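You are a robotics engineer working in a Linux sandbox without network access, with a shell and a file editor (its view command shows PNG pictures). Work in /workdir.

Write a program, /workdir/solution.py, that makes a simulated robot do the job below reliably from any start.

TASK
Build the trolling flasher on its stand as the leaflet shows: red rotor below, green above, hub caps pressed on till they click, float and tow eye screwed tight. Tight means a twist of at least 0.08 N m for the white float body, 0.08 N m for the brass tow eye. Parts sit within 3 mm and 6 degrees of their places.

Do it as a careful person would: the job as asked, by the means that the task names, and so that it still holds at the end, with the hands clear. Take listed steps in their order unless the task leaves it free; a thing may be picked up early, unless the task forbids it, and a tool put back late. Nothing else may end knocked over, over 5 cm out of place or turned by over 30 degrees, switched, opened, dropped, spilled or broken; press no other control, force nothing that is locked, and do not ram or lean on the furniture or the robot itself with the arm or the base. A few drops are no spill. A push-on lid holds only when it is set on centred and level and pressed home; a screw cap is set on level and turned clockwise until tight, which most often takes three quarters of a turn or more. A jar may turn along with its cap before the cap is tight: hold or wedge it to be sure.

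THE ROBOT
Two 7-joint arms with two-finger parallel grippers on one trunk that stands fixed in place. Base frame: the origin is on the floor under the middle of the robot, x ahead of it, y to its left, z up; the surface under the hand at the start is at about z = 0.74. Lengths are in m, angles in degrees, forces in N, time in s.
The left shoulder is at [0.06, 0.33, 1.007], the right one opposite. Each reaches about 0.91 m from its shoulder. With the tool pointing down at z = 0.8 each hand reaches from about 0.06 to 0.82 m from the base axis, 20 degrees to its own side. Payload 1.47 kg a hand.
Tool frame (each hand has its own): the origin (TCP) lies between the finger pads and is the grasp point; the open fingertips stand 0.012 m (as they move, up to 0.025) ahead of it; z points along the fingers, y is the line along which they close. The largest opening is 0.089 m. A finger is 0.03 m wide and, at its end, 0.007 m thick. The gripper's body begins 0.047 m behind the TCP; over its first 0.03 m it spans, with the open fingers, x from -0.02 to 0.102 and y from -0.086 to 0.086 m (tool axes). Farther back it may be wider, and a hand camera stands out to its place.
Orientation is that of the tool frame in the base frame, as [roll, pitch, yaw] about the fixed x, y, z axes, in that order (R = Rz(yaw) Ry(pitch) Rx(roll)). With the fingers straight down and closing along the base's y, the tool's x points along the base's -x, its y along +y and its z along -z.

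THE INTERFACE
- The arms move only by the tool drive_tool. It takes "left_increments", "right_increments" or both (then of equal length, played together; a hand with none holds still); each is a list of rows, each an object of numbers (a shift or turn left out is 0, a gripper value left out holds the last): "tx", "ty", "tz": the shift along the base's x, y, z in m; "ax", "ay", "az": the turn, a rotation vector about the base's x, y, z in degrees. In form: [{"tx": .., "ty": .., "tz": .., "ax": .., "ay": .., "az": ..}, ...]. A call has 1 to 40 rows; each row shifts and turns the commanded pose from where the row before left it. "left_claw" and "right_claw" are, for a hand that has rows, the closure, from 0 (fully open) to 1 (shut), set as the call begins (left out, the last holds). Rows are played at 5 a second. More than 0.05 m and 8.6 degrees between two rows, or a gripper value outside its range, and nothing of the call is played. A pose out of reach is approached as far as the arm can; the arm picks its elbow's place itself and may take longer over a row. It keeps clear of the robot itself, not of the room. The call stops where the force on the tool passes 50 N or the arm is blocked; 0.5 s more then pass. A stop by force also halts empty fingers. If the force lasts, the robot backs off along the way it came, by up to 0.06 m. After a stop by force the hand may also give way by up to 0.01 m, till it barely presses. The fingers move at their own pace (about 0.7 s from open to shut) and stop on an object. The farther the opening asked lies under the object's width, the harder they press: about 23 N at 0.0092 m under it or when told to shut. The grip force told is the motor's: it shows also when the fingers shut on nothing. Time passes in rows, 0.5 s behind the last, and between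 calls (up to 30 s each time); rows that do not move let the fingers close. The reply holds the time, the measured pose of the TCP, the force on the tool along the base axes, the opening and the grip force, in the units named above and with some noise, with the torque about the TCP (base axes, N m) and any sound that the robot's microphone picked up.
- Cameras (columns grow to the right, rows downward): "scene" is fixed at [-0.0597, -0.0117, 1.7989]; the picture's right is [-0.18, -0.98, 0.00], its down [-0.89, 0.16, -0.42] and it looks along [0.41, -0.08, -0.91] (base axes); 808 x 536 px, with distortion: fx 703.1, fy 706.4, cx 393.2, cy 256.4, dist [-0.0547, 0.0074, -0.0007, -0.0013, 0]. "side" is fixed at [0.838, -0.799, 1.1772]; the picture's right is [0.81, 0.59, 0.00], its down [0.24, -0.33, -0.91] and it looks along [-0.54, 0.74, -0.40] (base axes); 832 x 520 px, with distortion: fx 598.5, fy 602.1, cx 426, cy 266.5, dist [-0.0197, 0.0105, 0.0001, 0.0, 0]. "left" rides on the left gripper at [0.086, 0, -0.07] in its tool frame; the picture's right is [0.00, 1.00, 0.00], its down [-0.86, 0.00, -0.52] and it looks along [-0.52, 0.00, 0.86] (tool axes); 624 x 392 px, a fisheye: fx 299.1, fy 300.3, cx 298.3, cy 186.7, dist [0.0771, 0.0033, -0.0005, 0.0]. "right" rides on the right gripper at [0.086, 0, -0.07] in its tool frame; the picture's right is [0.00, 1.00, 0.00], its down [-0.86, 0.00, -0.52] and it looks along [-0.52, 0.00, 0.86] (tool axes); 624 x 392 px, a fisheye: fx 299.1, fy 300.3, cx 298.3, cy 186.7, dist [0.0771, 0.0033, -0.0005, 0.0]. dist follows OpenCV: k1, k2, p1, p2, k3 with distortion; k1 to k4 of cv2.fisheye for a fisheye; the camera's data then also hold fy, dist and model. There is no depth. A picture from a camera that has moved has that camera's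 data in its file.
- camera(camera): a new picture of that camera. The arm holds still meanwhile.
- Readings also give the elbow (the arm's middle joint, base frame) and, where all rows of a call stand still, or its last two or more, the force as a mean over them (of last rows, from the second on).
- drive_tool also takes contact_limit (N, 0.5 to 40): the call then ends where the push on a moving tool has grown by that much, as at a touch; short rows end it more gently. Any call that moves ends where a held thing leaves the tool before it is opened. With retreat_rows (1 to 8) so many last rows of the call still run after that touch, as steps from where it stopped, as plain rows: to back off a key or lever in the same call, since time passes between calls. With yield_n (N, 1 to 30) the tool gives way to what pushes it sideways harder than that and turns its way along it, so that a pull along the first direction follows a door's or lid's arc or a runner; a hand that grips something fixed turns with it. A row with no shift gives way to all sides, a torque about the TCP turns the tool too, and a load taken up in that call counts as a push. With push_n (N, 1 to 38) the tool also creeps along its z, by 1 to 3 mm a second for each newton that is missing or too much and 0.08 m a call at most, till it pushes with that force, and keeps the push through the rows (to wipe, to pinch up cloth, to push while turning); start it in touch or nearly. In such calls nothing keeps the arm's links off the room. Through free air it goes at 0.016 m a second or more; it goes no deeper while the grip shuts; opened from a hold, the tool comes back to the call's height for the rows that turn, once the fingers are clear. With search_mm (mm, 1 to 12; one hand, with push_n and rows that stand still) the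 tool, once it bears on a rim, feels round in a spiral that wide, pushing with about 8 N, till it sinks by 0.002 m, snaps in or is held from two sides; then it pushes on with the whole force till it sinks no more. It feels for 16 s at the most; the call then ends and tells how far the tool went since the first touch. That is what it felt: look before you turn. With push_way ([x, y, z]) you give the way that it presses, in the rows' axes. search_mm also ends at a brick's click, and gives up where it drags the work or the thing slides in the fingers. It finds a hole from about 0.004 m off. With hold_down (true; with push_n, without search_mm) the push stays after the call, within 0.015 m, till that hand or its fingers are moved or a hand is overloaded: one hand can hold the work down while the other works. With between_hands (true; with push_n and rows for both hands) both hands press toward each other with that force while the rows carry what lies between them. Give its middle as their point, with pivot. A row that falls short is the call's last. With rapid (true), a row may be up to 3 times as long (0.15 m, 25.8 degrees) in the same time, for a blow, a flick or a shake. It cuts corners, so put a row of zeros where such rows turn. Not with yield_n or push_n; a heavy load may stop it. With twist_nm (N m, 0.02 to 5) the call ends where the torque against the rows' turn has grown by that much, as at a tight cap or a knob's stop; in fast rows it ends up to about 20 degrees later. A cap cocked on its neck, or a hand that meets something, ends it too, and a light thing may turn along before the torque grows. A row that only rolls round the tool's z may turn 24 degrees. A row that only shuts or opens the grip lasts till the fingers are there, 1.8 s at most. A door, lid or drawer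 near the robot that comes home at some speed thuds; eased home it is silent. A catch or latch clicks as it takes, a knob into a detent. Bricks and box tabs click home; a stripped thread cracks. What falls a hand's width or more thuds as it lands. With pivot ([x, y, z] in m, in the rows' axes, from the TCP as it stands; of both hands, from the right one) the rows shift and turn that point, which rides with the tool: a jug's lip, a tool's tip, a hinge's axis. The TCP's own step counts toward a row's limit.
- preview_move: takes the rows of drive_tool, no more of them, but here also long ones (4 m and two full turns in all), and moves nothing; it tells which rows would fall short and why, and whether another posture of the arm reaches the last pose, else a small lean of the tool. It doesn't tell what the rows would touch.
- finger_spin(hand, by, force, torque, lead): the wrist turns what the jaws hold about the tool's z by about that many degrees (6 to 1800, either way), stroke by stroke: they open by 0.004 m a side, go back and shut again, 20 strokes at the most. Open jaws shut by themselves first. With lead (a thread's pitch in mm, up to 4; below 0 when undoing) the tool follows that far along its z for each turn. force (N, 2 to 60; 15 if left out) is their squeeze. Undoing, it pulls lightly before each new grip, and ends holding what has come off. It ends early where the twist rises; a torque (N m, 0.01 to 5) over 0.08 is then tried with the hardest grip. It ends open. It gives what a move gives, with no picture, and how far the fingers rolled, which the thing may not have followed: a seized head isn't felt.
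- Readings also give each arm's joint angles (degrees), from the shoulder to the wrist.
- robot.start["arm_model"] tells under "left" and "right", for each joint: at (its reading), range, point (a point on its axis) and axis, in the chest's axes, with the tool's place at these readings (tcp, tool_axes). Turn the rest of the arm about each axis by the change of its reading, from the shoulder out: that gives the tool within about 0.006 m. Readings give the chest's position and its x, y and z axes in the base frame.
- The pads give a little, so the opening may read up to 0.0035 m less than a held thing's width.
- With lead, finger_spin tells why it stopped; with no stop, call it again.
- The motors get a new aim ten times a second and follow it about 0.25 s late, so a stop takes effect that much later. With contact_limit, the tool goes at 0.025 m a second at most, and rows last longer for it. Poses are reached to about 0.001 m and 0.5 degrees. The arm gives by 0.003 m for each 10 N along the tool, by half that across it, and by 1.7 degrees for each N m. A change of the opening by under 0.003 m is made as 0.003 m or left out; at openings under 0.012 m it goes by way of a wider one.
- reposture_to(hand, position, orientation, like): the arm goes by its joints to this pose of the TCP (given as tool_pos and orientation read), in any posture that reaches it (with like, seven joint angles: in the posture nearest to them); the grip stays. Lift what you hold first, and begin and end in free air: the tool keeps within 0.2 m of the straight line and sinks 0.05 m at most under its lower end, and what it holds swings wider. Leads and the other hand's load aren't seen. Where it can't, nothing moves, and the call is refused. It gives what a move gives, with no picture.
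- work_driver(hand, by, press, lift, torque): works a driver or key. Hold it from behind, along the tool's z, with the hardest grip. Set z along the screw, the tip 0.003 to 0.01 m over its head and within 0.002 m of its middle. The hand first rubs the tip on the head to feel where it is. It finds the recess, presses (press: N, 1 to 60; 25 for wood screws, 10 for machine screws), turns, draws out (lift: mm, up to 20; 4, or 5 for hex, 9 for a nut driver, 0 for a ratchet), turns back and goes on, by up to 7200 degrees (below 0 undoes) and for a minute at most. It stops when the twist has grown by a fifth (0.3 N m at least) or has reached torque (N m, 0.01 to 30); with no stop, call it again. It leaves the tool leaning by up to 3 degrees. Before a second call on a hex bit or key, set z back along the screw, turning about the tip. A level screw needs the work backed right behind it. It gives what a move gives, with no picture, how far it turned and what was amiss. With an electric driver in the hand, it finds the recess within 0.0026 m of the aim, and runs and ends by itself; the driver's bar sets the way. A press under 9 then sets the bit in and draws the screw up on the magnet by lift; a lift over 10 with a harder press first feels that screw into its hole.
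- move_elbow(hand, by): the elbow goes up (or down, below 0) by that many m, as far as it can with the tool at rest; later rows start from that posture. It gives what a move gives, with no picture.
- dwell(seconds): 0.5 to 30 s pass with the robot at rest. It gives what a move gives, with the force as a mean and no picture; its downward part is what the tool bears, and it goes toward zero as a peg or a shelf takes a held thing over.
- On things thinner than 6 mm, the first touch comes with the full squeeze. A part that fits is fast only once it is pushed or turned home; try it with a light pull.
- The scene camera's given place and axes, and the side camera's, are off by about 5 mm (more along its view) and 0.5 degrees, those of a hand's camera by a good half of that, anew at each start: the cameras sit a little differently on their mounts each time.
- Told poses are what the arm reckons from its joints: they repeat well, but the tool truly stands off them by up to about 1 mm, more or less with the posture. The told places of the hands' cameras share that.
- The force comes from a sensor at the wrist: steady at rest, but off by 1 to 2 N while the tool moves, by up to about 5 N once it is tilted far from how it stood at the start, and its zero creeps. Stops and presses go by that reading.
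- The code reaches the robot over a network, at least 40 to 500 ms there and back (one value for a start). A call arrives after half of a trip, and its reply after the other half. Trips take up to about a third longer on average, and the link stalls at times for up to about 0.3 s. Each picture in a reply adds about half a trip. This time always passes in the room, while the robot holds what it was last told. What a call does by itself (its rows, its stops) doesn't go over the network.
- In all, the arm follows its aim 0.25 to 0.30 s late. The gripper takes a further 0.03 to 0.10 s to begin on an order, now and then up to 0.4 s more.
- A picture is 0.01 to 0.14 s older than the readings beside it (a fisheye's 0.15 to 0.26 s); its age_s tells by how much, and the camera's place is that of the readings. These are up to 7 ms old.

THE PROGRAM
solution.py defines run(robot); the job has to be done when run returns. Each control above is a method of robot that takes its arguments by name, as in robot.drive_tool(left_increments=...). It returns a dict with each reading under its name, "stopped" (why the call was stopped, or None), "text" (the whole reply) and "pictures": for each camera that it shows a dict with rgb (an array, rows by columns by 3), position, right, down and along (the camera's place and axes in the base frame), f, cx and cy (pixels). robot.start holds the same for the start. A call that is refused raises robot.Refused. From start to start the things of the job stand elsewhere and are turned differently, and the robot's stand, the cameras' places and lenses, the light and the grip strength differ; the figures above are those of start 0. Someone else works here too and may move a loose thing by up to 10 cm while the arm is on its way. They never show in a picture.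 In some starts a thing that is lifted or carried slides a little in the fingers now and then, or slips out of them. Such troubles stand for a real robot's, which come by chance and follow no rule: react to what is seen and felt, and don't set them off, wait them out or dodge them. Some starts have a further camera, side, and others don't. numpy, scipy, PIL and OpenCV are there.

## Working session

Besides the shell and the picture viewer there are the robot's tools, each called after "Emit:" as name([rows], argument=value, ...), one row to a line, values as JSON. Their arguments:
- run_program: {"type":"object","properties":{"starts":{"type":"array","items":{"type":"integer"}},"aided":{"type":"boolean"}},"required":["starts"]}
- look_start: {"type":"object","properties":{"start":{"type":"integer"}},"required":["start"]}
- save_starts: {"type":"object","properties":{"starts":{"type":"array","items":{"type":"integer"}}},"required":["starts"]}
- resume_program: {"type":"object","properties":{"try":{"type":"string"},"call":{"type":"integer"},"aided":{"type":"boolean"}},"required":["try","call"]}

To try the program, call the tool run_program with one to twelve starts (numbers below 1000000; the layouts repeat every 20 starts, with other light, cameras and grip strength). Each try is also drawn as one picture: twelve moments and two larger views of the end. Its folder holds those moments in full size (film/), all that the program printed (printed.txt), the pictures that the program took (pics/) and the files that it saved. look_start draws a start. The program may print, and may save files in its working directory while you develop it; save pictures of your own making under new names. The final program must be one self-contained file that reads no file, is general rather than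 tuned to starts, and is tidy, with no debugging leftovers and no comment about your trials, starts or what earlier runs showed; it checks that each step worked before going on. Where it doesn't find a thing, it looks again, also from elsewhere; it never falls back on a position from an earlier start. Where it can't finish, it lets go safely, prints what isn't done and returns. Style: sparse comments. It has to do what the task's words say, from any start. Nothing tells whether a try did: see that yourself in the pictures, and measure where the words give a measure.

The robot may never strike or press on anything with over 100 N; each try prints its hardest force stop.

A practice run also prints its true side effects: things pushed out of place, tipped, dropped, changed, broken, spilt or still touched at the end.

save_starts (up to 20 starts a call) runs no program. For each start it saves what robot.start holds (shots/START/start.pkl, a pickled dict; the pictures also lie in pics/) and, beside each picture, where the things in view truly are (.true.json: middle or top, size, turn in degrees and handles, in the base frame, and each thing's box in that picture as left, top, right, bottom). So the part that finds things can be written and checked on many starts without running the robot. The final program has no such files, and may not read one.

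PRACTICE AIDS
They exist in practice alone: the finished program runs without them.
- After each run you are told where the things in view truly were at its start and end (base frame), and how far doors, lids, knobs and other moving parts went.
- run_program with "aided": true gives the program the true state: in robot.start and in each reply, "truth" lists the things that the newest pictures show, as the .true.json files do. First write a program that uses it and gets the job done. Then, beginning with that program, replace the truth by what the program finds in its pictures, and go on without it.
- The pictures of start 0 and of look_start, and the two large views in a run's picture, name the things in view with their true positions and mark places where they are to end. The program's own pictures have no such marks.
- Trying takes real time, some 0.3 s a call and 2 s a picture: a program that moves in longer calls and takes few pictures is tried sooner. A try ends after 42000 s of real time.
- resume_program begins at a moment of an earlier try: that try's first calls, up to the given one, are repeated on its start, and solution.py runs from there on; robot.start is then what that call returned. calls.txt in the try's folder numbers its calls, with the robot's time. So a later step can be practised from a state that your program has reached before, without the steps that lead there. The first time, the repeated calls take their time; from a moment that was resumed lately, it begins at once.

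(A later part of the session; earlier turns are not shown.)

```bash
cd /workdir; cat src/l_job.py
```

```text
# ----------------------------------------------------------------- the job

PARKS = [(0.42, 0.38, 0.97), (0.36, 0.45, 1.0), (0.3, 0.42, 1.08), (0.3, 0.6, 1.0), (0.15, 0.62, 1.08)]
IN_HAND = (3, 0.6, 3, 1.5, 8, 1.5)
# Where a part is tried, one after the other, until it goes in.
PECKS = [0.9 * MM * math.sqrt(k) * turn(Z * 137.5 * k) @ X for k in range(19)]


def perch(x, y, z):
    return pointing_down(180, [x, y, z]) @ pose(turn(Y * 15))


def landmarks(shape, T):
    return apply(T, shape.cloud[::len(shape.cloud) // 30 + 1])


def borne_out(verdict, colours=0.7, edges=0.35):
    return verdict[1] > colours and verdict[2] > edges


def fit_held(hand, views, play):
    """The held part's pose, with the views' offsets. Where it does not fit at once, it has slid along the pads."""
    kind, T, axes = hand.held, hand.T @ hand.grip, hand.T[:3, :3]
    pads = apply(hand.T, Z * 0.018)

    def fit(start):
        S, offsets = refine(kind.shape, start, views, (8, 4, 3, 2, 2), IN_HAND, axes, play, apply(inv(start), pads))
        return judge(kind.shape, S, views, offsets), unspun(kind, S, T), offsets

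    best = fit(T)
    if not borne_out(best[0], 0.88, 0.6):
        slid = np.array([shifted(turned(T, turn(axes[:, 1] * a), pads), axes @ [x, 0, z] * MM)
                         for x, z, a in box(range(-8, 9, 4), range(-4, 13, 4), (-12, 0, 12))])
        merits = rough_merit(kind, slid[:, :3, :3], slid[:, :3, :3] @ kind.core + slid[:, :3, 3], views)
        other = max((fit(S) for S in slid[np.argsort(-merits)[:4]]), key=lambda found: found[0][0])
        note('slid?', best[0][:3], other[0][:3], gap(other[1], T))
        if other[0][0] > best[0][0] + 0.15 * abs(best[0][0]) and other[0][2] > best[0][2] + 0.03:
            best = other
    note('grip', hand.name, (apply(best[1] @ inv(T), pads) - pads) @ axes / MM, turn_of(best[1] @ inv(T)) @ axes, 'judge', *best[0][1:3], 'opening', hand.opening)
    if not borne_out(best[0], 0.45, 0.3):
        raise Setback(f'the {kind.name} is not to be made out in the fingers')
    _, T, offsets = best
    if kind.sort == 'vane':
        flipped = judge(kind.shape, T @ kind.flip, views)[0] > judge(kind.shape, T, views)[0] + 15
    else:
        flipped = upside_down(kind, T, views)
    if flipped: note('flipped in the fingers')
    return T @ kind.flip if flipped else T, offsets


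def ranged(kind, T, views):
    """A round part's pose, slid along the first view's line of sight to where the other view shows it."""
    sight = unit(views[0].eye - apply(T, kind.core)) * MM
    far = max(np.arange(-5, 8, 0.5), key=lambda far: judge(kind.shape, shifted(T, far * sight), views[1:])[0] - 0.3 * far ** 2)
    note('ranged', far)
    return shifted(T, far * sight)


def present_grasp(hand):
    return Grasps([(inv(hand.grip), hand.width, 0, True, 0)])


def over(hand, seat, height):
    """The tool's pose that holds the part at this height over the seat."""
    return shifted(seat, seat[:3, 2] * height) @ inv(hand.grip)


def height_over(hand, seat):
    return apply(inv(seat) @ hand.T, hand.grip[:3, 3])[2]


def swivel_opening(hand):
    """How far the fingers open to be clear of their part, also while they turn round it."""
    return hand.width + {'eye': 34, 'float': 10}.get(hand.held.sort, 2 * LEEWAY)


def moved_much(kind, A, B):
    return norm(apply(A, kind.core) - apply(B, kind.core)) > 3 * MM or gap(A, B)[1] > 6


class Job:
    def __init__(self, robot):
        self.rig = Rig(robot)
        self.troubles = Setback, robot.Refused, ArithmeticError, LookupError, ValueError
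        self.hands = list(self.rig.hands.values())
        self.room, self.tower, self.loose = None, Tower(None), []
        self.surveys, self.surveyed, self.undone = 0, False, []
        self.offered, self.unseen, self.slack = None, False, False
        self.start_afresh()

    def start_afresh(self):
        self.setbacks, self.since, self.misses, self.fastened, self.pushed = 0, 0, [], False, np.zeros(3)
        for hand in self.hands:
            hand.tried, hand.balks = [], []

    @property
    def holder(self):
        return next((hand for hand in self.hands if hand.held), None)

    def bodies(self, but=None):
        """The parts, with the next one on its seat as long as it may be there unseen."""
        unseen = [(self.tower.wanted.shape, self.room.stand @ self.offered)] if self.unseen and not self.holder else []
        return bodies_of(thing for thing in self.loose + self.tower.parts if thing is not but) + unseen

    def space(self, hand=None, but=None):
        return Space(self.room, self.bodies(but), [hand.other.stance()] if hand else [])

    # Moving about

    def follow(self, hand, goal, roundabout=False):
        """Takes the hand along a route, which is planned anew where the arm has left it. Tells whether it got there."""
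        for share in SHARES:
            legs = self.space(hand).route(hand, goal, roundabout)
            if roundabout: note('roundabout', hand.name, legs and len(legs))
            if legs is None:
                break
            for T, before, after in legs:
                if after is None:
                    there = hand.reaches(T)
                else:
                    there = np.abs(hand.q - before).max() <= 25 and hand.reposture(T, after, share)
                if not there:
                    note('replan', hand.name)
                    break
            else:
                return True
        return False

    def park(self, hand, stances=()):
        """Takes the hand out of the way of these stances of the other arm."""
        for attempt in range(3):
            for T in self.space(hand).way_out(hand) if attempt == 2 else ():
                note('way out', hand.name, (T - hand.T)[:3, 3])
                hand.feel(T, 0.005, 5)
            for x, y, z in PARKS:
                goal = perch(x, y * hand.side, z)
                q = hand.chain.posture(goal)
                if q is not None and Space(self.room, self.bodies(), stances).clearance(hand.stance(goal, q), 0.03) > 0.025:
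                    if gap(hand.T, goal)[0] < 0.01 or self.follow(hand, goal, attempt > 0):
                        return

    def get_to(self, hand, goal):
        """Takes the hand to the goal if there is a way. The other makes way if it has to and holds nothing."""
        q = hand.chain.posture(goal)
        if q is None:
            return False
        there = hand.stance(goal, q)
        roomy = hand.other.held or Space(self.room, [], [hand.other.stance()]).from_others(there, 0.02) > 0.015
        if roomy and self.follow(hand, goal):
            return True
        if not hand.other.held:
            note('making way for', hand.name)
            self.park(hand.other, [there])
            if self.follow(hand, goal):
                return True
        note('by way of the park', hand.name)
        self.park(hand, [hand.other.stance()])
        return self.follow(hand, goal) or self.follow(hand, goal, True)

    def travel(self, hand, goal):
        if not self.get_to(hand, goal):
            raise Blocked(f'the {hand.name} hand has no free way')

    def open_up(self, hand):
        if hand.opening < OPEN - 2:
            for rise in (0, 0.02, 0.04, 0.07):
                T = shifted(hand.T, Z * rise)
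                if self.space(hand).clearance(hand.stance(T, opening=OPEN), 0.005) > 0.004:
                    break
            if rise:
                self.travel(hand, T)
            hand.jaws(OPEN)

    # Looking

    def look_at(self, hand, points, bodies, others=None, **wishes):
        """Takes the hand to where its camera shows the points."""
        self.open_up(hand)
        space = Space(self.room, self.bodies(), [] if others is None else others)
        banned = []
        while len(banned) < 6:
            goal = plan_look(hand, points, space, bodies + self.room.fixtures, banned, **wishes)
            if goal is None:
                break
            if self.follow(hand, goal) if hand.other.held else self.get_to(hand, goal):
                return
            note('viewpoint out of reach')
            banned.append(goal)
        raise Blocked('there is no place to look from')

    def view(self, hand, but=None):
        view = hand.look()
        view.blockers = self.room.fixtures + self.bodies(but)
        for shape, T in self.bodies(but) + [(STAND, self.room.stand)]:
            view.claim(shape, T)
        return view

    def scene(self):
        picture = self.rig.robot.camera(camera='scene')['pictures']['scene']
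        return View(picture, colour_cast([picture['rgb']]))

    def find_trays(self):
        views = []
        for x, y in ((0.42, 0.38), (0.48, 0.27), (0.35, 0.22)):
            for hand in self.hands:
                goal = perch(x, y * hand.side, 0.97)
                for share in SHARES:
                    if hand.reposture(goal, hand.chain.posture(goal), share):
                        break
                views += hand.tune([hand.look()])
            ground = Ground(views + [self.scene()])
            if len(ground.trays()) == 2:
                self.room = self.tower.room = Room(ground)
                self.room.trays = [(TRAY, T) for T in ground.trays()]
                return
        raise Setback('the trays are not to be seen')

    def survey(self):
        """Looks over the whole table for the trays, the stand and the parts that are still loose."""
        if self.room is None:
            self.find_trays()
        views, spread = [], 1 + 0.25 * (self.surveys % 3)
        for hand, (_, tray) in zip(self.hands, self.room.trays):
            self.open_up(hand)
            own = []
            for x, y in ((-0.06, -0.15), (0.03, -0.15), (0.03, 0), (-0.06, 0), (-0.06, 0.15), (0.03, 0.15)):
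                for z in (0.94, 0.98, 1.02):
                    goal = perch(*(tray[:2, 3] + spread * np.array([x, y * hand.side])), z)
                    q = hand.chain.posture(goal)
                    if q is not None and self.space().clearance(hand.stance(goal, q), 0.02) > 0.015 and self.get_to(hand, goal):
                        own.append(hand.look())
                        break
            views += hand.tune(own) if self.room.stand is None else own
        self.surveys += 1
        self.map_table(views)
        for view in views:
            view.blockers = self.room.fixtures + bodies_of(self.tower.parts)
            for shape, T in [(STAND, self.room.stand)] + bodies_of(self.tower.parts):
                view.claim(shape, T)
        things = find_things([kind for kind in KINDS.values() if self.tower.needs(kind)], views, self.room)
        self.loose = [thing for thing in things if not self.tower.touches(thing.core)]
        self.surveyed = True
        note('survey', self.room.stand[:2, 3], heading(self.room.stand[:3, 0]), [(t.kind.name, (t.core * 1000).round().astype(int).tolist(), round(angle(t.T[:3, 2], Z)), round(t.merit)) for t in self.loose])

    def map_table(self, views):
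        ground = Ground(views + [self.scene()])
        trays, stand = ground.trays(), ground.stand()
        if self.room.stand is None:
            if len(trays) < 2 or stand is None:
                raise Lost('the trays or the stand are not to be seen')
            self.room = self.tower.room = Room(ground)
            self.room.stand = fit_flat(STAND, stand, views, (0, 90))[1]
        elif stand is not None and gap(stand, self.room.stand)[0] > 0.01:
            yaw = wrap(heading(stand[:3, 0]) - heading(self.room.stand[:3, 0]), 180)
            stand = pose(turn(Z * yaw) @ self.room.stand[:3, :3], stand[:3, 3])
            fits = fit_flat(STAND, stand, views, (0, -90 * np.sign(yaw))), fit_flat(STAND, self.room.stand, views, (0,))
            self.tower.move(max(fits, key=lambda fit: fit[0])[1] @ inv(self.room.stand))
            note('stand refitted', fits[0][0], fits[1][0], self.room.stand[:2, 3])
        if len(trays) == 2:
            self.room.fit_trays(trays, views)

    def two_views(self, points, but, rise):
        hand, views = self.hands[int(points[:, 1].mean() < self.room.stand[1, 3])], []
        for _ in range(2):
            side = views[0].eye - points.mean(0) if views else None
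            hiders = bodies_of(thing for thing in self.loose + self.tower.parts if thing is not but)
            self.look_at(hand, points, hiders, side=side, apart_by=45, rise=rise)
            views.append(self.view(hand, but))
        return views

    def missed(self, thing):
        return sum(norm(thing.core - place) < 0.015 for place in self.misses)

    def examine(self, thing, kind):
        """Measures a loose part from close by, and returns the views."""
        views = self.two_views(landmarks(thing.shape, thing.T), thing, 55)
        doubtful = kind.sort == 'eye' or self.missed(thing) or thing.merit == np.inf
        found = identify({kind, thing.kind}, thing.core, views, self.room, thing, doubtful)
        if upside_down(found.kind, found.T, views):
            found = settle(found.kind, found.T @ found.kind.flip, 'free', views, self.room)
        note('examined', found.kind.name, found.lie, found.merit, 'moved', (found.core - thing.core) / MM, 'tilt', angle(thing.T[:3, 2], Z), angle(found.T[:3, 2], Z), *judge(found.shape, found.T, views)[1:3])
        show('examine ' + thing.kind.name, views, [(found.shape, found.T)], apply(found.T, found.shape.middle), max(0.025, found.shape.radius * 1.2))
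        if found.merit < 60:
            self.misses.append(thing.core)
            raise Lost(f'the {thing.kind.name} is not where it was')
        vars(thing).update(vars(found))
        return views

    def likely(self, kind):
        """The loose parts of a kind, or else those that it may have been mistaken for."""
        ranked = sorted(self.loose, key=lambda thing: -thing.merit / (1 + self.missed(thing)))
        own = [thing for thing in ranked if thing.kind is kind][:self.tower.needs(kind)]
        alike = [thing for thing in ranked if thing.kind.colour == kind.colour and thing not in own
                 and sum(other.kind is thing.kind for other in ranked) > self.tower.needs(thing.kind)]
        return own or alike

    # Taking a part

    def grasp(self, hand, kind, grasps, g, goal, bodies, anyhow=False):
        """Goes in from the standoff and shuts the fingers on the part."""
        width, start = grasps.width[g], backed(goal, (goal[:3, 3] - hand.T[:3, 3]) @ goal[:3, 2])
        space = Space(self.room, bodies)
        gape = max((GAPE, GAPE + 1, GAPE + 2), key=lambda gape: 0.2 * gape + min(
            space.of_bodies(gripper(backed(goal, back), width + 2 * gape)[:1], 0.005) / MM for back in (0, 0.01)))
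        hand.drive(line(hand.order, start, 0.02, 8), width + 2 * gape, rest=1)
        hand.feel(goal, 0.005, 5)
        note('at grasp', (hand.T[:3, 3] - goal[:3, 3]) @ goal[:3, :3] / MM, hand.force, 'gape', gape)
        if gap(hand.T, goal)[0] < 2.5 * MM:
            hand.jaws(0)
            note('shut', hand.opening, 'of', width, hand.force, self.rig.reply[hand.name + '_grasp_force'])
< truncated lines 312-491 >
...iew in views:
            view.blockers = rest + loose

        def fit(spin):
            T, offsets = refine(shape, F @ pose(turn(Z * spin)), views, (10, 5, 3, 2, 2), (4, 4, 0.7, 1, 1, 8), play=1.0,
                                pivot=np.zeros(3))
            return judge(shape, T, views, offsets), T, offsets

        best = fit(0)
        for spins in self.tower.spins():
            if not borne_out(best[0], 0.85, 0.62):
                other = max(map(fit, spins), key=lambda found: found[0][0])
                note('spun?', best[0][:3], other[0][:3], turn_of(other[1]))
                best = other if other[0][0] > best[0][0] and sum(other[0][1:3]) > sum(best[0][1:3]) else best
        verdict, T, offsets = best
        note('sight', (T[:3, 3] + offsets[0] - F[:3, 3]) / MM, turn_of(T), 'apart', (offsets[1] - offsets[0]) / MM, *verdict[1:3])
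        if not borne_out(verdict, 0.62, 0.3):
            show('no tower', views, [(shape, T)], F[:3, 3], 0.06)
            raise Lost('the stand is not as it was')
        T = shifted(T, offsets[0])
        for view, offset in zip(views, offsets):
            view.trim = offsets[0] - offset
            view.T, view.blockers = shifted(view.T, view.trim), rest + [(shape, T)]
        return T @ inv(F)

    def aim(self, hand):
        """Measures the held part and the tower against each other. Returns the sighting and its views."""
        views = [hand.look(), hand.other.look()]
        D = self.sight(views, [(hand.held.shape, hand.T @ hand.grip)])
        T = fit_held(hand, views, 0.25)[0]
        hand.grip = inv(hand.T) @ (ranged(hand.held, T, views) if hand.held.sort == 'bead' else T)
        show('aim ' + hand.held.name, views, [(hand.held.shape, hand.T @ hand.grip), views[0].blockers[-1]], apply(hand.T, hand.grip[:3, 3]), 0.035, 360)
        return D, views

    def watch(self, hand, seat):
        """Takes the other hand to where it sees the part go in, out of the way of all that follows."""
        entry, T = self.tower.entry(), seat @ inv(hand.grip)
        mouth = apply(seat, Z * entry)
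        poses = [shifted(T, Z * h) for h in np.linspace(0, entry + 0.035, 3 + int(entry / 0.02))]
        if hand.held.sort in SCREWED:
            poses += [turned(shifted(T, Z * h), turn(Z * a), mouth) for h in (0, 0.035) for a in range(-90, 91, 30) if a]
        self.look_at(hand.other, mouth + box((-0.005, 0.005), (-0.005, 0.005), (0, 0.004, 0.009)),
                     bodies_of(self.tower.parts) + gripper(shifted(T, Z * (entry + 0.004)), hand.width),
                     [hand.stance(S, q, swivel_opening(hand)) for S, q in zip(poses, hand.chain.solve(np.array(poses))[0])],
                     side=apply(hand.T, MOUNT[:3, 3]) - mouth, rise=30)

    def set_on(self, hand, nominal):
        kind, grip, above = hand.held, hand.grip, over(hand, nominal, self.tower.entry() + 0.022)
        if (backed(hand.other.T, 0.1) - self.room.stand)[1, 3] * hand.other.side < 0.03:
            self.park(hand.other, [hand.stance()])
        self.travel(hand, above)
        self.watch(hand, nominal)
        D, views = self.aim(hand)
        if gap(D @ nominal, nominal)[0] > 0.007 or kind.sort == 'vane' and abs(heading(D[:3, 0])) > 6:
            self.tower.follow(D)
            raise Setback('the tower has shifted')
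        if gap(grip, hand.grip)[1] > 90 or moved_much(kind, grip, hand.grip) and self.seat_for(hand, np.array([nominal])) is None:
            raise Setback(f'the {kind.name} has slid in the fingers')
        self.offered = inv(self.room.stand) @ nominal
        if not self.insert(hand, D @ nominal):
            hand.glide(shifted(hand.order, Z * 0.015))
            raise Setback(f'the {kind.name} does not go in')
        later = [hand.look(), hand.other.look()]
        for view, before in zip(later, views):
            view.T, view.blockers = shifted(view.T, before.trim), before.blockers
        T = self.find_on_tower(later, [D @ nominal], [0])
        if T is None and kind.sort == 'eye' and self.fastened:
            T = D @ nominal
        if T is None or not self.accept(T, D):
            self.tower.follow(D)
            if not self.mend():
                raise Lost(f'the {kind.name} is not in its place')

    def insert(self, hand, seat):
        """Brings the part home and lets go. Where it lands on the rim, it is tried round about. Tells whether it went in."""
        entry, screwed = self.tower.entry(), hand.held.sort in SCREWED
        hand.drive(line(hand.order, over(hand, seat, entry + 0.004), 0.01), rest=5 * screwed)
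        free = hand.force[2]
        note('before descent', apply(inv(seat) @ hand.T, hand.grip[:3, 3]) / MM, 'entry', entry / MM, 'lean', angle(hand.T[:3, 2], -Z), free)
        for offset in PECKS:
            place = shifted(seat, offset)
            if offset.any():
                raised, height = shifted(hand.order, Z * 0.003), max(height_over(hand, seat) + 0.003, entry + 0.002)
                hand.drive([raised] + line(raised, over(hand, place, height), 0.01, 8))
            mouth = over(hand, place, max(entry - 0.008, 0))
            hand.drive(line(hand.order, mouth, 0.0015) + line(mouth, over(hand, place, -0.002), 0.003), contact_limit=6)
            note('down', apply(inv(seat) @ hand.T, hand.grip[:3, 3]) / MM, hand.force)
            if screwed and self.screw_on(hand, seat, free):
                return True
            if not screwed and height_over(hand, seat) < entry - 0.003:
                self.push_home(hand, seat)
                return True
        return False

    def screw_on(self, hand, seat, free):
        """Screws the part down if it has taken the thread, so that a light pull feels the tower's weight."""
        turning, opening = Turning(hand, seat), swivel_opening(hand)
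        turns, deeper = (4.2, 0) if hand.held.sort == 'float' else (6, 0.006)
        turning.to(90, 8, 0.0015, twist_nm=0.1)
        down = hand.order
        hand.drive([shifted(down, Z * 0.0055)], rest=6)
        note('pulled', turning.reached, hand.force[2] - free)
        if hand.force[2] > free - 0.8:
            return False
        with hand.leaving(opening, seat[:3, 2] * 0.035):
            hand.drive([down])
            self.fastened = turning.screw(180, opening, turns, deeper)
        return True

    def push_home(self, hand, seat):
        """Pushes a part that has gone in onto its seat. One that jams on a rod slides down when it is let go."""
        sort, height, axis = hand.held.sort, height_over(hand, seat), seat[:3, 2]
        with hand.leaving(hand.width + 2 * LEEWAY, axis * 0.035):
            if sort == 'cap':
                self.fastened = self.press(hand, seat)
            elif sort in ('keel', 'vane') and height > 0.002:
                hand.feel(shifted(hand.order, axis * -(height + 0.004)), 0.0015, 13)
                note('pushed on', height_over(hand, seat) / MM, hand.force)

    def press(self, hand, seat):
        """Presses a cap on. Tells whether it clicked."""
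        for offset in PECKS[:5]:
            if height_over(hand, seat) > 0.004:
                hand.let_go(hand.width + 2 * LEEWAY + 2)
                hand.drive([shifted(hand.order, Z * 0.005)], rest=3)
                hand.feel(over(hand, shifted(seat, offset), 0.001), 0.003, 6)
                hand.jaws(0)
                note('freed', height_over(hand, seat) / MM, hand.opening)
        if height_over(hand, seat) > 0.004:
            return False
        self.rig.sounds = ''
        for limit in (22, 31, 40):
            hand.feel(shifted(hand.order, seat[:3, 2] * -0.036), 0.001, limit)
            note('pressed', limit, hand.T[:3, 3] / MM, self.rig.sounds)
            if 'snap' in self.rig.sounds or 'click' in self.rig.sounds:
                return True
        return False

    def tighten(self):
        """Turns the topmost part tight with a new grip: the float by its body, as its thin rod slips in the fingers."""
        part = self.tower.parts[-1]
        plans = {hand: plan_stroke(hand, part, self.space(but=part)) for hand in self.hands}
        hand = min(plans, key=lambda hand: plans[hand][0])
        (cost, stroke), (grasp, span) = plans[hand], WRENCHES[part.kind.sort]
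        note('wrench', hand.name, cost, stroke[0][1], stroke[-1][1])
        if cost == np.inf:
            raise Setback(f'the {part.kind.name} cannot be reached')
        self.park(hand.other, [hand.stance(T, q, OPEN) for T, q in stroke])
        self.stand_off(hand, stroke[0][0], grasp.width[0])
        shift = apply(self.last_look(hand, part, []), part.kind.core) - part.core
        T = shifted(part.T, shift)
        self.grasp(hand, part.kind, grasp, 0, shifted(stroke[0][0], shift), self.bodies(part))
        opening = swivel_opening(hand)
        with hand.leaving(opening, Z * 0.02):
            self.slack = not Turning(hand, T, span / 2).screw(span, opening, 5)
        hand.glide(backed(hand.order, STANDOFF))
        if self.slack:
            raise Setback(f'the {part.kind.name} does not get tight')
        self.start_afresh()

    # Checking

    def find_on_tower(self, views, seats, heights):
        """The pose of the next part, if the views show it on or over one of the seats."""
        kind, fits = self.tower.wanted, []
        lean = 4 if kind.sort == 'vane' else 2
        for seat, height in itertools.product(seats, heights):
            for spin in range(0, 180, 30) if kind.sort == 'eye' else [0]:
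                T = seat @ pose(turn(Z * spin), Z * height)
                for reaches in (8, 4, 3), (2, 2):
                    T, offsets = refine(kind.shape, T, views, reaches, (2, 2, 4, lean, lean, 15), play=0.4, pivot=np.zeros(3))
                    T = best_spin(kind, T, views) if kind.sort == 'hub' and reaches[0] > 2 else T
                fits.append((judge(kind.shape, T, views, offsets), T, seat))
        verdict, T, seat = max(fits, key=lambda fit: fit[0][0])
        note('on tower', kind.name, (inv(seat) @ T)[:3, 3] / MM, turn_of(inv(seat) @ T), *verdict[1:3])
        show('placed ' + kind.name, views, [(kind.shape, T), views[0].blockers[-1]], apply(seat, Z * 0.01), 0.04, 360)
        return T if borne_out(verdict, 0.5, 0.4) else None

    def accept(self, T, D):
        """Counts the next part as built if it sits, and is fast where it has to be."""
        kind = self.tower.wanted
        seat = min(self.tower.seats(), key=lambda seat: sum(gap(D @ seat, T)))
        unheard = kind.sort == 'cap' and not self.fastened
        if not sits(kind, T, D @ seat) or unheard and self.setbacks < 4:
            return False
        self.undone += [f'no click from the {kind.name}'] * unheard
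        spin = heading((inv(D) @ T @ inv(seat))[:3, 0]) if kind.sort in ('hub', 'eye') else 0
        self.tower.parts.append(Thing(kind, seat @ pose(turn(Z * spin)), 'built'))
        self.tower.follow(D)
        self.loose = [thing for thing in self.loose if not self.tower.touches(thing.core)]
        self.offered, self.unseen = None, False
        self.slack = kind.sort in SCREWED and not self.fastened
        self.start_afresh()
        return True

    def mend(self):
        """Looks whether the next part is on the tower, and goes on from there if it is."""
        kind, seats, entry = self.tower.wanted, self.tower.seats(), self.tower.entry()
        seats = seats if kind.sort == 'vane' else seats[:1]
        self.loose, self.unseen = [thing for thing in self.loose if thing.lie != 'built'], True
        views = self.two_views(np.vstack([apply(T, box((-0.01, 0.01), (-0.01, 0.01), (0.005, 0.012))) for T in seats]), None, 35)
        self.unseen = False
        for view in views:
            view.claimed[:] = 0
        D = self.sight(views, [(kind.shape, seats[0])] * (kind.sort != 'vane'))
        T = self.find_on_tower(views, D @ seats, np.arange(0, entry + 0.002, 0.007))
        if T is None:
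            self.tower.follow(D)
            return False
        if self.accept(T, D):
            return True
        thing, seat = Thing(kind, T, 'built'), D @ seats[0]
        self.loose = [thing] + [other for other in self.loose if norm(other.core - thing.core) > 0.012]
        plan = plan_fetch(self.holds(thing, grasps_of(kind)), self.ends(thing))
        if not plan:
            raise Lost(f'the {kind.name} is stuck on the tower')
        self.pick(thing, views, plan)
        if kind.sort == 'cap' and plan.purpose == 'set' and height_over(plan.hand, seat) < entry - 0.003:
            self.push_home(plan.hand, seat)
        else:
            self.lift(plan)
        raise Setback(f'the {kind.name} did not sit right')

    # The whole of it

    def advance(self):
        """Takes the next part one stage further."""
        hand = self.holder
        if hand and (not self.surveyed or self.setbacks - self.since > 2):
            return self.put_down(hand)
        if not self.surveyed:
            return self.survey()
        checkpoint(self)
        if hand:
            seat = self.seat_for(hand, self.tower.seats())
            return self.hand_over(hand) if seat is None else self.set_on(hand, seat)
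        if self.slack and (self.setbacks < 3 or self.tower.complete):
            return self.tighten()
        if self.offered is None or not self.mend():
            self.fetch()

    def regroup(self):
        for hand in 2 * self.hands:
            self.park(hand, [hand.other.stance()])
        for hand in self.hands:
            hand.balks = []

    def withdraw(self, hand):
        for move in (self.put_down, self.park) if hand.held else (self.park,):
            try:
                move(hand)
            except self.troubles:
                if hand.held:
                    hand.held = None
                    hand.feel(shifted(hand.order, Z * -0.3), 0.01, 4)
                    hand.let_go()

    def build(self):
        trouble, blocked = None, False
        while (self.slack or not self.tower.complete) and self.setbacks < 9:
            try:
                if blocked:
                    blocked = False
                    self.regroup()
                self.advance()
            except self.troubles as setback:
                note('SETBACK', type(setback).__name__, setback)
                if not isinstance(setback, Setback): note(_tb.format_exc())
                trouble, self.setbacks = setback, self.setbacks + 1
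                self.surveyed &= not isinstance(setback, Lost)
                blocked, self.unseen = isinstance(setback, Blocked), self.offered is not None
        for hand in self.hands if self.room else ():
            self.withdraw(hand)
        left = [f'tightening the {part.kind.name}' for part in self.tower.parts[-1:] if self.slack]
        left += [name for name, _ in STEPS[len(self.tower.parts):]]
        if left:
            self.undone.append(', '.join(left) + f' ({trouble})')
        print('Not done: ' + '; '.join(self.undone) if self.undone else 'The flasher is built.')


def run(robot):
    resumed(Job, robot).build()
```

```bash
cd /workdir; cat src/j_plan.py
```

```text
# ------------------------------------------------------------------ grasps

# Room (mm a side) between pads and part before a grip, and on letting go.
GAPE, LEEWAY = 2.5, 2.5
STANDOFF, LIFT = 0.05, 0.022


def face(x=(0, 0), y=(0, 0), z=(0, 0)):
    return box(*[np.linspace(a, b, int((b - a) / 1.2) + 1) for a, b in (x, y, z)])


def pinches(kind):
    """Ways to squeeze a part: closing direction, width, points between the pads, step between grasps, and a cost.

    The part can be set on from those that cost less than 0.5.
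    """
    if kind.sort == 'keel':
        return [(Y, 12, face(x=(-18, 18), z=(0, 32)), 4, 0), (X, 36, face(y=(-6, 6), z=(0, 32)), 4, 0.3),
                (X, 5, face(z=(34, 86)), 5, 1), (Y, 5, face(z=(34, 86)), 5, 1)]
    if kind.sort == 'bead':
        return [(Y, 14.8, face(z=(1.5, 10.5)), 2, 0), (Z, 12, lathe((5, 6), sides=12), 3, 0.7)]
    if kind.sort == 'hub':
        return [(turn(Z * a) @ Y, *pinch) for a in range(0, 90, 15)
                for pinch in ((15, face(z=(11.5, 24)), 3, 0), (56, face(z=(0, 11.5)), 3, 0.3))]
    if kind.sort == 'cap':
        return [(Y, 17.4, face(z=(1.5, 10.3)), 1.5, 0), (Y, 47, face(z=(-2, 3.5)), 3, 1)]
    if kind.sort == 'float':
        return [(Y, 5, face(z=(46, 110)), 6, 0), (Y, 30, face(z=(15, 35)), 4, 0.5), (Y, 16, face(z=(0, 7.4)), 3, 0.7)]
    if kind.sort == 'eye':
        return [(Y, 4, face(x=(-10, 10), z=(13, 28)), 3, 0),
                (X, 26, face(y=(-2, 2), z=(13, 19)), 3, 1), (Z, 29.7, face(x=(-6, 6), y=(-2, 2), z=(14.85, 14.85)), 3, 1.2),
                *[(turn(Z * a) @ X, 14, face(z=(0, 7.5)), 1.5, 0.5) for a in range(0, 180, 15)]]
    pitch = turn(X * (30 if kind.colour == RED else -30))
    return [(Y, 12, face(x=(-7.5, 11), z=(0, 11)), 2, 0),
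            (pitch @ Z, 1, face(x=(22, 62), y=(-12, 12))[::3] @ pitch.T + [0, 0, 5.5], 6, 0.7),
            (Y, 8, face(x=(-4, 4), z=(-9, 0)), 3, 0.5), (X, 8, face(y=(-4, 4), z=(-9, 0)), 3, 0.5)]


def pad_places(faces, cloud, width, step):
    """Where the pads' ends may lie (x and z of the tool's axes, in which the points are given), with a cost for each."""
    reach = int((np.ptp(faces[:, 0]) / 2 + 13) / step)
    x = (faces[:, 0].min() + faces[:, 0].max()) / 2 + step * np.arange(-reach, reach + 1)
    z = np.arange(faces[:, 2].min() + 3.5, faces[:, 2].max() + 3.7 + step, min(step * 0.7, 4))
    grid = len(z), len(x)
    x, z = (a.reshape(-1, 1) for a in np.meshgrid(x, z))
    weight = np.clip(np.minimum(14.7 - np.abs(faces[:, 0] - x), 19.4 - np.abs(faces[:, 2] - z + 20.6)) / 2.5, 0, 1)
    share = weight / (weight.sum(1, keepdims=True) + 1e-9)
    middle = share @ faces
    spread = np.sqrt(np.maximum(share @ (faces ** 2).sum(1) - (middle ** 2).sum(1), 0)) * weight.max(1)
    out, aside, ahead = np.abs(cloud[:, 1] - faces[0, 1]) - width / 2, np.abs(cloud[:, 0] - x), cloud[:, 2] - z
    finger = np.maximum(np.maximum(aside - 15, ahead), out - GAPE - np.where(ahead < -9, 14, 7.2))
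    palm = np.maximum(aside - 32, ahead + finger_tip(width) + 47) - 3
    spare = np.minimum(np.where(out > 0.4, finger, 9), palm).min(1)
    cost = 2.5 / (spread + 0.01) + 0.015 * np.abs(middle[:, 0] - x[:, 0]) + 0.25 * np.maximum(0, 3 - spare)
    cost = np.where((spread > 1.3) & (spare > 1), cost, 99).reshape(grid)
    shallower = np.minimum.accumulate(np.vstack([np.full(grid[1], 99), cost[:-1]]))
    return np.c_[x, z, cost.ravel()][(cost < shallower - 0.02).ravel()]


class Grasps:
    """Poses of the tool in a part's frame. Those of one family differ only by a shift."""

    def __init__(self, rows):
        self.T, self.width, self.cost, self.sets, family = (np.array(column) for column in zip(*rows))
        _, self.first, self.family = np.unique(family, return_index=True, return_inverse=True)

    def fingers(self, gape):
        """Points on the fingers' ends, in the part's frame."""
        x, side, out, z = np.array([*itertools.product((-14, 0, 14), (-1, 1), (0, 7.2 + gape), (0,)),
                                    *itertools.product((-15, 15), (-1, 1), (5,), (-9, -20))]).T
        tips = np.array([finger_tip(w) for w in self.width])[:, None]
        local = np.stack(np.broadcast_arrays(x, side * (self.width[:, None] / 2 + out), tips + z), -1) * MM
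        return local @ self.T[:, :3, :3].transpose(0, 2, 1) + self.T[:, None, :3, 3]


@functools.cache
def grasps_of(kind):
    cloud = np.vstack([kind.shape.cloud, kind.shape.edge[kind.shape.sharp]]) / MM
    rows, families = [], itertools.count(0, 2)
    for closing, width, faces, step, extra in pinches(kind):
        for a in range(0, 360, 10 if kind.sort == 'vane' and not extra else 15):
            R = turn(closing * a) @ frame(closing, -Z if abs(closing[2]) < 0.8 else X)[:3, :3]
            family, y = next(families), faces[0] @ R[:, 1]
            for x, z, cost in pad_places(faces @ R, cloud @ R, width, step):
                T = pose(R, R @ [x, y, z - finger_tip(width)] * MM)
                straight = a == 0 and abs(x) < 0.1
                sets = extra < 0.5 and (straight or kind.sort not in ('cap', 'float', 'eye'))
                rows += [(T @ pose(turn(Z * 180 * k)), width, cost + extra, sets, family + k) for k in (0, 1)]
    return Grasps(rows)


def rough_grasps(kind, T):
    """Grasps from above on whatever sticks out farthest. They only serve to move a part into the open."""
    rows = []
    for family, (yaw, lean) in enumerate(itertools.product(range(0, 360, 10), (0, -22, 22))):
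        R = (inv(T) @ pointing_down(yaw, Z))[:3, :3] @ turn(Y * lean)
        cloud, core = kind.shape.cloud @ R / MM, kind.core @ R / MM
        for x, tip in itertools.product(core[0] + np.arange(-16, 17, 4), cloud[:, 2].max() - np.array([1.2, 3, 6, 13.5])):
            inside = cloud[(np.abs(cloud[:, 0] - x) < 15) & (cloud[:, 2] < tip)]
            if len(inside) > 5 and cloud[:, 2].min() > tip - 60:
                low, high = inside[:, 1].min(), inside[:, 1].max()
                these, those = (inside[np.abs(inside[:, 1] - y) < 1][:, ::2] for y in (low, high))
                askew = np.linalg.norm(these[:, None] - those, axis=2).min() / (high - low + 1)
                if askew < 0.5 and high - low < 70:
                    G = pose(R, R @ [x, (low + high) / 2, tip - finger_tip(high - low)] * MM)
                    rim = min(min(tip - side[:, 1].min(), 15 - np.abs(side[:, 0] - x).min()) for side in (these, those))
                    lever = abs((these[:, 0].mean() + those[:, 0].mean()) / 2 - core[0])
                    rows.append((G, high - low, 8 * askew + 5 / (rim + 0.5) + lever / 10 + abs(lean) / 30, False, family))
    return Grasps(rows) if rows else grasps_of(kind)


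def behind(thing, way):
    """Poses in which the shut fingers stand ready to push a part along the way."""
    cloud, rows, F = apply(thing.T, thing.shape.cloud), [], turn(Z * heading(way))
    foot, backs = np.r_[thing.core[:2], cloud[:, 2].min() + 0.003], np.outer(np.arange(0.008, 0.11, 0.003), -F[:, 0])
    leans = [0 * Z] + [turn(Z * yaw) @ X * lean for yaw in range(0, 360, 45) for lean in (20, 40, 55)]
    for family, (lean, roll) in enumerate(itertools.product(leans, range(0, 360, 90))):
        R = F @ turn(lean) @ DOWN @ turn(Z * roll)
        for aside in (0, -0.008, 0.008) if roll % 180 else (0,):
            G = pose(R, foot + aside * F[:, 1] + (Z * (np.abs(R[2, :2]) @ (13.3, 7.2)) - R[:, 2] * finger_tip(0)) * MM)
            near = [finger_shape(0).nearest(apply(inv(G), cloud - back), 0.004) < 0.004 for back in backs]
            back = backs[min(np.flatnonzero(near).max(initial=0) + 1, len(backs) - 1)]
            rows.append((inv(thing.T) @ shifted(G, back), 0, 2.3 + 20 * (norm(back) + abs(aside)), False, family))
    return Grasps(rows)


def rests(kind, up, spots, drop, space):
    """Free poses of a part that hangs with `up` upward a little over the spots."""
    turns = [turn(Z * yaw) @ swing(up, Z) for yaw in range(0, 360, 30)]
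    height = drop - ((kind.shape.vertices - kind.shape.middle) @ up).min()
    poses = [pose(R, spot + Z * height - R @ kind.shape.middle) for spot in spots for R in turns]
    return np.array([T for T in poses if space.of_bodies([(kind.shape, T)], 0.002) > 0.5 * MM])


def twins(kind, T):
    """The poses in which a part looks just as it does in this one."""
    poses = [T @ pose(turn(Z * a)) for a in range(0, 360, kind.spin or 15)]
    if kind.sort == 'bead':
        poses += [S @ pose(turn(X * 180), Z * 12 * MM) for S in poses]
    return np.array(poses)


def unspun(kind, T, before):
    """A round part's new pose, without the turn about its axis that no picture can show."""
    return T if kind.spin else pose(swing(before[:3, 2], T[:3, 2]) @ before[:3, :3], T[:3, 3])


def cheapest(bounds, exact, tries=400):
    """The best of exact(i), a tuple that begins with a cost no less than bounds[i], or None."""
    best = None
    for i in np.argsort(bounds, kind='stable')[:tries]:
        if bounds[i] >= (best[0] - 0.15 if best else np.inf):
            break
        found = exact(i)
        if found and (not best or found[0] < best[0]):
            best = found
    return best


def crowding(clear):
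    return np.where(clear > 0.7 * MM, 0.35 * np.maximum(0, 3.5 - clear / MM), np.inf)


class Holds:
    """How well a hand can take a part at one of some places, or set it on there, with each grasp.

    Given the part's shape, it may be drawn out along the fingers where there is no room to lift it.
    """

    def __init__(self, hand, grasps, places, space, setting, shape=None):
        self.hand, self.grasps, self.places, self.space, self.setting, self.shape = hand, grasps, places, space, setting, shape
        self.gape = LEEWAY if setting else GAPE
        tools = places[:, None] @ grasps.T[grasps.first]
        lean = np.degrees(np.arccos(np.clip(-tools[..., 2, 2], -1, 1)))
        tried = (lean < 78) & (np.bincount(grasps.family, grasps.sets) >= setting)
        self.q, cost = np.zeros((*lean.shape, 7)), np.full(lean.shape, np.inf)
        if tried.any():
            self.q[tried], cost[tried] = hand.chain.solve(tools[tried])
        cost += 6 * np.maximum(0, (space.room.stand[1, 3] - tools[..., 1, 3] + 0.2 * tools[..., 1, 2]) * hand.side)
        for T in () if setting else hand.tried:
            cost += 1.2 * ((tools[..., :3, :3] * T[:3, :3]).sum((2, 3)) > 2.85)
        self.loose = np.where(grasps.sets >= setting, (cost + (lean / 50) ** 2)[:, grasps.family], np.inf)
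        self.bounds, self.fingers = self.loose.copy(), grasps.fingers(self.gape)
        for bounds, T in zip(self.bounds, places):
            ok = np.isfinite(bounds)
            if ok.any():
                bounds[ok] += crowding(space.of_points(apply(T, self.fingers[ok])).min(1))
        self.bound, self.known = self.bounds.min(0), {}

    def check(self, place, g):
        T, q = self.places[place] @ self.grasps.T[g], self.q[place, self.grasps.family[g]]
        opening = self.grasps.width[g] + 2 * self.gape
        near = self.space.of_bodies(gripper(T, self.grasps.width[g])[:1], 0.004)
        way = Z if self.setting else -T[:3, 2]

        def room(shift, near):
            bodies = gripper(shifted(T, shift), opening)
            return min(near, self.space.of_bodies(bodies[1:], 0.008) - 0.003, self.space.of_bodies(bodies[:1], 0.004))

        for far in (0, 0.012, 0.028, STANDOFF):
            near = room(far * way, near) if near > 0.7 * MM else near
        if near <= 0.7 * MM:
            return None
        lifted = room(LIFT * Z, near)
        drawn = lifted <= 0.7 * MM
        if not drawn:
            near = lifted
        elif not self.shape or any(self.space.of_bodies([(self.shape, shifted(self.places[place], far * way))], MM) <= 0
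                                   for far in (0.006, 0.015, 0.03, STANDOFF)):
            return None
        chain, out = self.hand.chain, shifted(T, 1.1 * STANDOFF * way)
        there = chain.posture(out)
        if there is not None and np.abs(there - q).max() < 45:
            near = min(near, *(self.space.of_arms(Stance(chain, *at, opening), 0.004) for at in ((T, q), (out, there))))
            if near > 0.7 * MM:
                return max(self.bounds[place, g], self.loose[place, g] + crowding(near)) + 3 * drawn, self.places[place], drawn

    def exact(self, g):
        """Cost and place for one grasp and whether the part is drawn out, or None."""
        if g not in self.known:
            self.known[g] = cheapest(self.bounds[:, g], lambda place: self.check(place, g))
        return self.known[g]


def taking_over(G, width, ends, only=None):
    """Cost and grasp for a hand that takes a part over from the grasp G and then sets it on."""
    grasps, giver = ends.grasps, gripper(G, width + 2 * LEEWAY)
    spread = np.degrees(np.arccos(np.clip(grasps.T[:, :3, 2] @ G[:3, 2], -1, 1)))
    loose = np.where((spread > 55) & (spread < 145), grasps.cost + ((spread - 90) / 45) ** 2, np.inf)
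    bounds = loose + ends.bound
    ok = np.flatnonzero(np.isfinite(bounds))
    if len(ok):
        points = apply(inv(G), ends.fingers[ok].reshape(-1, 3))
        bounds[ok] += crowding(giver[0][0].distance(points).reshape(len(ok), -1).min(1) - MM)

    def exact(g):
        near, opening = 0.005, grasps.width[g] + 2 * GAPE
        for a, b in ((0, 0), (0.012, 0), (0, 0.012), (0.03, 0), (0, 0.03)):
            if near > 1.7 * MM:
                these, those = gripper(backed(G, a), width + 2 * LEEWAY), gripper(backed(grasps.T[g], b), opening)
                near = min(apart(these[:1], those[:1], near), apart(these[1:], those, 0.009) - 0.004,
                           apart(these[:1], those[1:], 0.009) - 0.004)
        end = near > 1.7 * MM and ends.exact(g)
        return end and (max(bounds[g], loose[g] + end[0] + crowding(near - MM)), g)

    return cheapest(bounds, exact, 25) if only is None else exact(only) or None


# Who takes a part with which grasp, the part's pose for that, and what for: to 'set', 'pass', 'move' or 'push' it.
Pick = collections.namedtuple('Pick', 'cost hand grasps g place drawn purpose')


def plan_pick(starts, purpose, bounds, onward, limit=np.inf):
    """The cheapest Pick, or None. onward(hand, g) costs what follows, at no less than bounds(hand)."""
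    best = None
    for hand, start in starts.items():
        def exact(g):
            first = start.exact(g)
            last = first and onward(hand, g)
            return last and Pick(start.grasps.cost[g] + first[0] + last[0], hand, start.grasps, g, *first[1:], purpose)

        least = start.grasps.cost + start.bound + bounds(hand)
        found = cheapest(np.where(least < limit, least, np.inf), exact, 400 if purpose in ('set', 'pass') else 4000)
        if found and found.cost < limit:
            best, limit = found, found.cost
    return best


def plan_move(starts, limit=np.inf):
    """How to pick a part up just to lay it elsewhere, with nothing else between the fingers."""
    def alone(hand, g):
        start = starts[hand]
        width = start.grasps.width[g]
        pads = box((-14, 0, 14), np.linspace(-width / 2, width / 2, 15), (finger_tip(width) - 1.5,)) * MM
        return start.space.of_points(apply(start.exact(g)[1] @ start.grasps.T[g], pads)).min() > 0 and (0,)

    return plan_pick(starts, 'move', lambda _: 0, alone, limit)


def plan_fetch(starts, ends):
    """How to pick a part up so that this hand, or after it the other, can set it on."""
    def passed(hand, g):
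        found = taking_over(ends[hand].grasps.T[g], ends[hand].grasps.width[g], ends[hand.other])
        return found and (found[0] + 2,)

    direct = plan_pick(starts, 'set', lambda hand: ends[hand].bound, lambda hand, g: ends[hand].exact(g))
    return plan_pick(starts, 'pass', lambda hand: (ends[hand].grasps.cost + ends[hand.other].bound).min() + 2.6, passed,
                     direct.cost if direct else np.inf) or direct


def slides(thing, space, last):
    """The slides that take a part's core further into the open, the best first. Undoing the last one costs more."""
    around, found = np.vstack([lathe((radius, 0), sides=16) for radius in (0.02, 0.035, 0.05)]), []

    def room_at(point):
        free = (space.of_points(point + around) > MM) & space.room.allows(point + around)
        return free.mean() + 8 * min(norm((point - space.room.stand[:3, 3])[:2]), 0.18) + 20 * min(point[0], 0.3)

    for yaw in range(0, 360, 15):
        for way in np.outer((0.015, 0.03, 0.055, 0.08), turn(Z * yaw) @ X):
            if space.of_points(thing.core + way + lathe((0.008, 0), sides=12)).min() < MM:
                break
            gain = room_at(thing.core + way) - room_at(thing.core)
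            if gain > 0.03:
                found.append((2 / (1 + 4 * gain) + 0.02 / norm(way) + 4 * max(0, -unit(way) @ unit(last)), way))
    return sorted(found, key=lambda slide: slide[0])


def plan_push(thing, hands, space, last, limit):
    """How the shut fingers can push a part into the open: a Pick and the fingers' way, or None."""
    best = None

    @functools.cache
    def starts(yaw):
        grasps = behind(thing, turn(Z * yaw) @ X)
        return {hand: Holds(hand, grasps, np.array([thing.T]), space, False) for hand in hands}

    for cost, way in slides(thing, space, last):
        if cost + 2.5 > limit:
            break
        ready, way = starts(round(heading(way))), way + 0.008 * unit(way)

        def onward(hand, g):
            grasps = ready[hand].grasps
            T, q = thing.T @ grasps.T[g], ready[hand].q[0, grasps.family[g]]
            return hand.chain.goes_on(q, shifted(T, way)) and all(
                space.clearance(hand.stance(S, q, 0), 0.003) > 0.002 for S in line(T, shifted(T, way), 0.008)) and (cost,)

        plan = plan_pick(ready, 'push', lambda _: cost, onward, limit)
        if plan:
            best, limit = (plan, way), plan.cost
    return best


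# The grasp and the stroke (degrees) to turn a built part with. The float's rod has to pass the gripper's housing.
WRENCHES = {sort: (Grasps([(T, width, 0, False, 0)]), span) for sort, T, width, span in (
    ('float', pointing_down(0, Z * 0.025) @ pose(turn(Y * -30)) @ pose(None, [0.003, 0, -0.014]), 30, 60),
    ('eye', pointing_down(0, Z * (14 + finger_tip(4)) * MM), 4, 180))}


def plan_stroke(hand, part, space):
    """The cost of the best stroke with which the hand can turn a built part, and its poses and postures."""
    grasp, span = WRENCHES[part.kind.sort]
    holds = Holds(hand, grasp, np.array([part.T @ pose(turn(Z * -a)) for a in range(0, 360, 15)]), space, False)
    costs = np.array([(np.isfinite(bound) and holds.check(k, 0) or [np.inf])[0] for k, (bound,) in enumerate(holds.bounds)])
    strokes = (np.arange(0, 360, part.kind.spin or 15)[:, None] + np.arange(0, span + 1, 15)) % 360 // 15
    q = holds.q[:, 0]
    costs = np.where(np.abs(np.diff(q[strokes], axis=1)).max((1, 2)) < 35, costs[strokes].max(1), np.inf)
    return costs.min(), [(holds.places[k] @ grasp.T[0], q[k]) for k in strokes[costs.argmin()]]


def plan_meeting(giver, G, width, space):
    """Where in the air the other hand can take the giver's part with the grasp G: the part's pose, or None."""
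    taker, own = giver.other, inv(giver.grip)
    local = frame(own[:3, 2] - G[:3, 2], own[:3, 2] + G[:3, 2], (own[:3, 3] + G[:3, 3]) / 2)
    across, centre = -Y * giver.side, space.room.stand[:3, 3]
    places, bounds = [], []
    for x, y, z, yaw, pitch in itertools.product((-0.1, 0), (-0.24, -0.16, 0.16, 0.24), (0.09, 0.14, 0.2, 0.27),
                                                 (-30, 0, 30), (-25, 0)):
        spot = np.array([np.mean([T[0, 3] for _, T in space.room.trays]) + 0.03 + x, centre[1] + y, TABLE + z])
        R = turn(Z * yaw) @ turn(Y * pitch)
        places.append(frame(R @ across, R @ -Z, spot) @ inv(local))
        bounds.append(5 * z + 2 * norm(spot - giver.T[:3, 3]) + sum(gap(places[-1] @ G, T)[0] < 0.05 for T in taker.tried))
    places = np.array(places)
    (qa, first), (qb, second) = giver.chain.solve(places @ own), taker.chain.solve(places @ G)

    def drawn_back(hand, T, q, opening):
        there = hand.chain.posture(backed(T, 1.2 * STANDOFF))
        return there is not None and np.abs(there - q).max() < 45 and Stance(hand.chain, backed(T, STANDOFF), there, opening)

    def exact(i):
        A, B = places[i] @ own, places[i] @ G
        held, taking = giver.stance(A, qa[i]), Stance(taker.chain, B, qb[i], width + 2 * GAPE)
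        leaving, coming = drawn_back(giver, A, qa[i], giver.opening + 2 * LEEWAY), drawn_back(taker, B, qb[i], OPEN)
        if (leaving and coming and all(space.clearance(stance, 0.02) > 0.018 for stance in (held, taking, leaving, coming))
                and all(Space(space.room, [], [still]).of_arms(moving, 0.01) > 0.005
                        for still, moving in ((held, taking), (held, coming), (taking, leaving)))):
            return bounds[i], places[i]

    bounds = bounds + first + second
    found = cheapest(bounds, exact)
    return found and found[1]


def outlooks():
    """Tool poses whose camera looks at the origin, each with the camera's direction from there and a cost."""
    rows = []
    for yaw, rise, far, roll, off in itertools.product(range(0, 360, 15), (12, 22, 35, 50, 65), (0.15, 0.18, 0.22, 0.28),
                                                       (-50, 0, 50), (-20, -5, 10)):
        R = turn(Z * yaw) @ turn(Y * rise)
        T = frame(R @ Z, R @ X, R @ X * -far) @ pose(turn(Z * roll) @ turn(X * off)) @ inv(MOUNT)
        rows.append((T, R @ -X, (far - 0.15) * 14 + (angle(T[:3, 2], -Z) / 75) ** 2))
    return [np.array(column) for column in zip(*rows)]


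OUTLOOKS, OUTLOOK_SIDES, OUTLOOK_COSTS = outlooks()
OUTERMOST = np.vstack([box((-15, 15), (-50, 50), (12,)), box((0,), (-80, 80), (-45,)), box((-22, 32), (-53, 53), (-47, -110)),
                       box((-57, 104), (0,), (-85,))]) * MM


def plan_look(hand, points, space, bodies, banned=(), side=None, apart_by=80, rise=40):
    """A pose from which the hand's camera shows the points past the bodies, from `apart_by` degrees off a side."""
    centre = points.mean(0)
    poses = np.concatenate([OUTLOOKS, [shifted(hand.T, -centre)]])
    poses[:, :3, 3] += centre
    camera = hand.T @ MOUNT
    far, aim = norm(camera[:3, 3] - centre), angle(camera[:3, 2], centre - camera[:3, 3])
    sides = np.vstack([OUTLOOK_SIDES, unit(camera[:3, 3] - centre)])
    bounds = np.r_[OUTLOOK_COSTS, (far - 0.15) * 14 if aim < 24 else np.inf]
    bounds += ((np.degrees(np.arcsin(sides[:, 2])) - rise) / 35) ** 2
    if side is not None:
        bounds += ((np.degrees(np.arccos(np.clip(sides @ unit(side), -1, 1))) - apart_by) / (0.45 * apart_by)) ** 2
    bounds += 12 * np.maximum(0, 0.1 - (poses[:, :3, 3] - 0.1 * poses[:, :3, 2] - space.room.stand[:3, 3])[:, 1] * hand.side)
    bounds += np.abs(hand.chain.roll(poses) - hand.chain.roll(hand.T)) / 300
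    for T in banned:
        bounds[(np.linalg.norm(poses[:, :3, 3] - T[:3, 3], axis=1) < 0.04) & (poses[:, :3, 2] @ T[:3, 2] > 0.93)] = np.inf
    tried = np.flatnonzero(bounds < bounds.min() + 6)
    around = Space(space.room, space.bodies + [body for other in space.others for body in other.bodies[1:]])
    corners = OUTERMOST @ poses[tried, :3, :3].transpose(0, 2, 1) + poses[tried, None, :3, 3]
    bounds[tried[around.of_points(corners, 0.02).min(1) < 0.018]] = np.inf
    bounds += 2 * np.maximum(0, poses[:, :2, 2] @ unit(hand.chain.shoulder - centre)[:2])
    tried = np.argsort(bounds)[:300]
    q, cost = hand.chain.solve(poses[tried])

    def exact(i):
        T = poses[tried[i]]
        eye = apply(T, MOUNT[:3, 3])
        if space.clearance(hand.stance(T, q[i], OPEN), 0.014) > 0.012:
            hidden = np.any([shape.hides(apply(inv(S), eye), apply(inv(S), points), -4 * MM)
                             for shape, S in bodies + gripper(T, OPEN)[:1]], 0)
            return bounds[tried[i]] + cost[i] + 3 * hidden.mean(), T

    found = cheapest(bounds[tried] + cost, exact, 150)
    return found and found[1]
```

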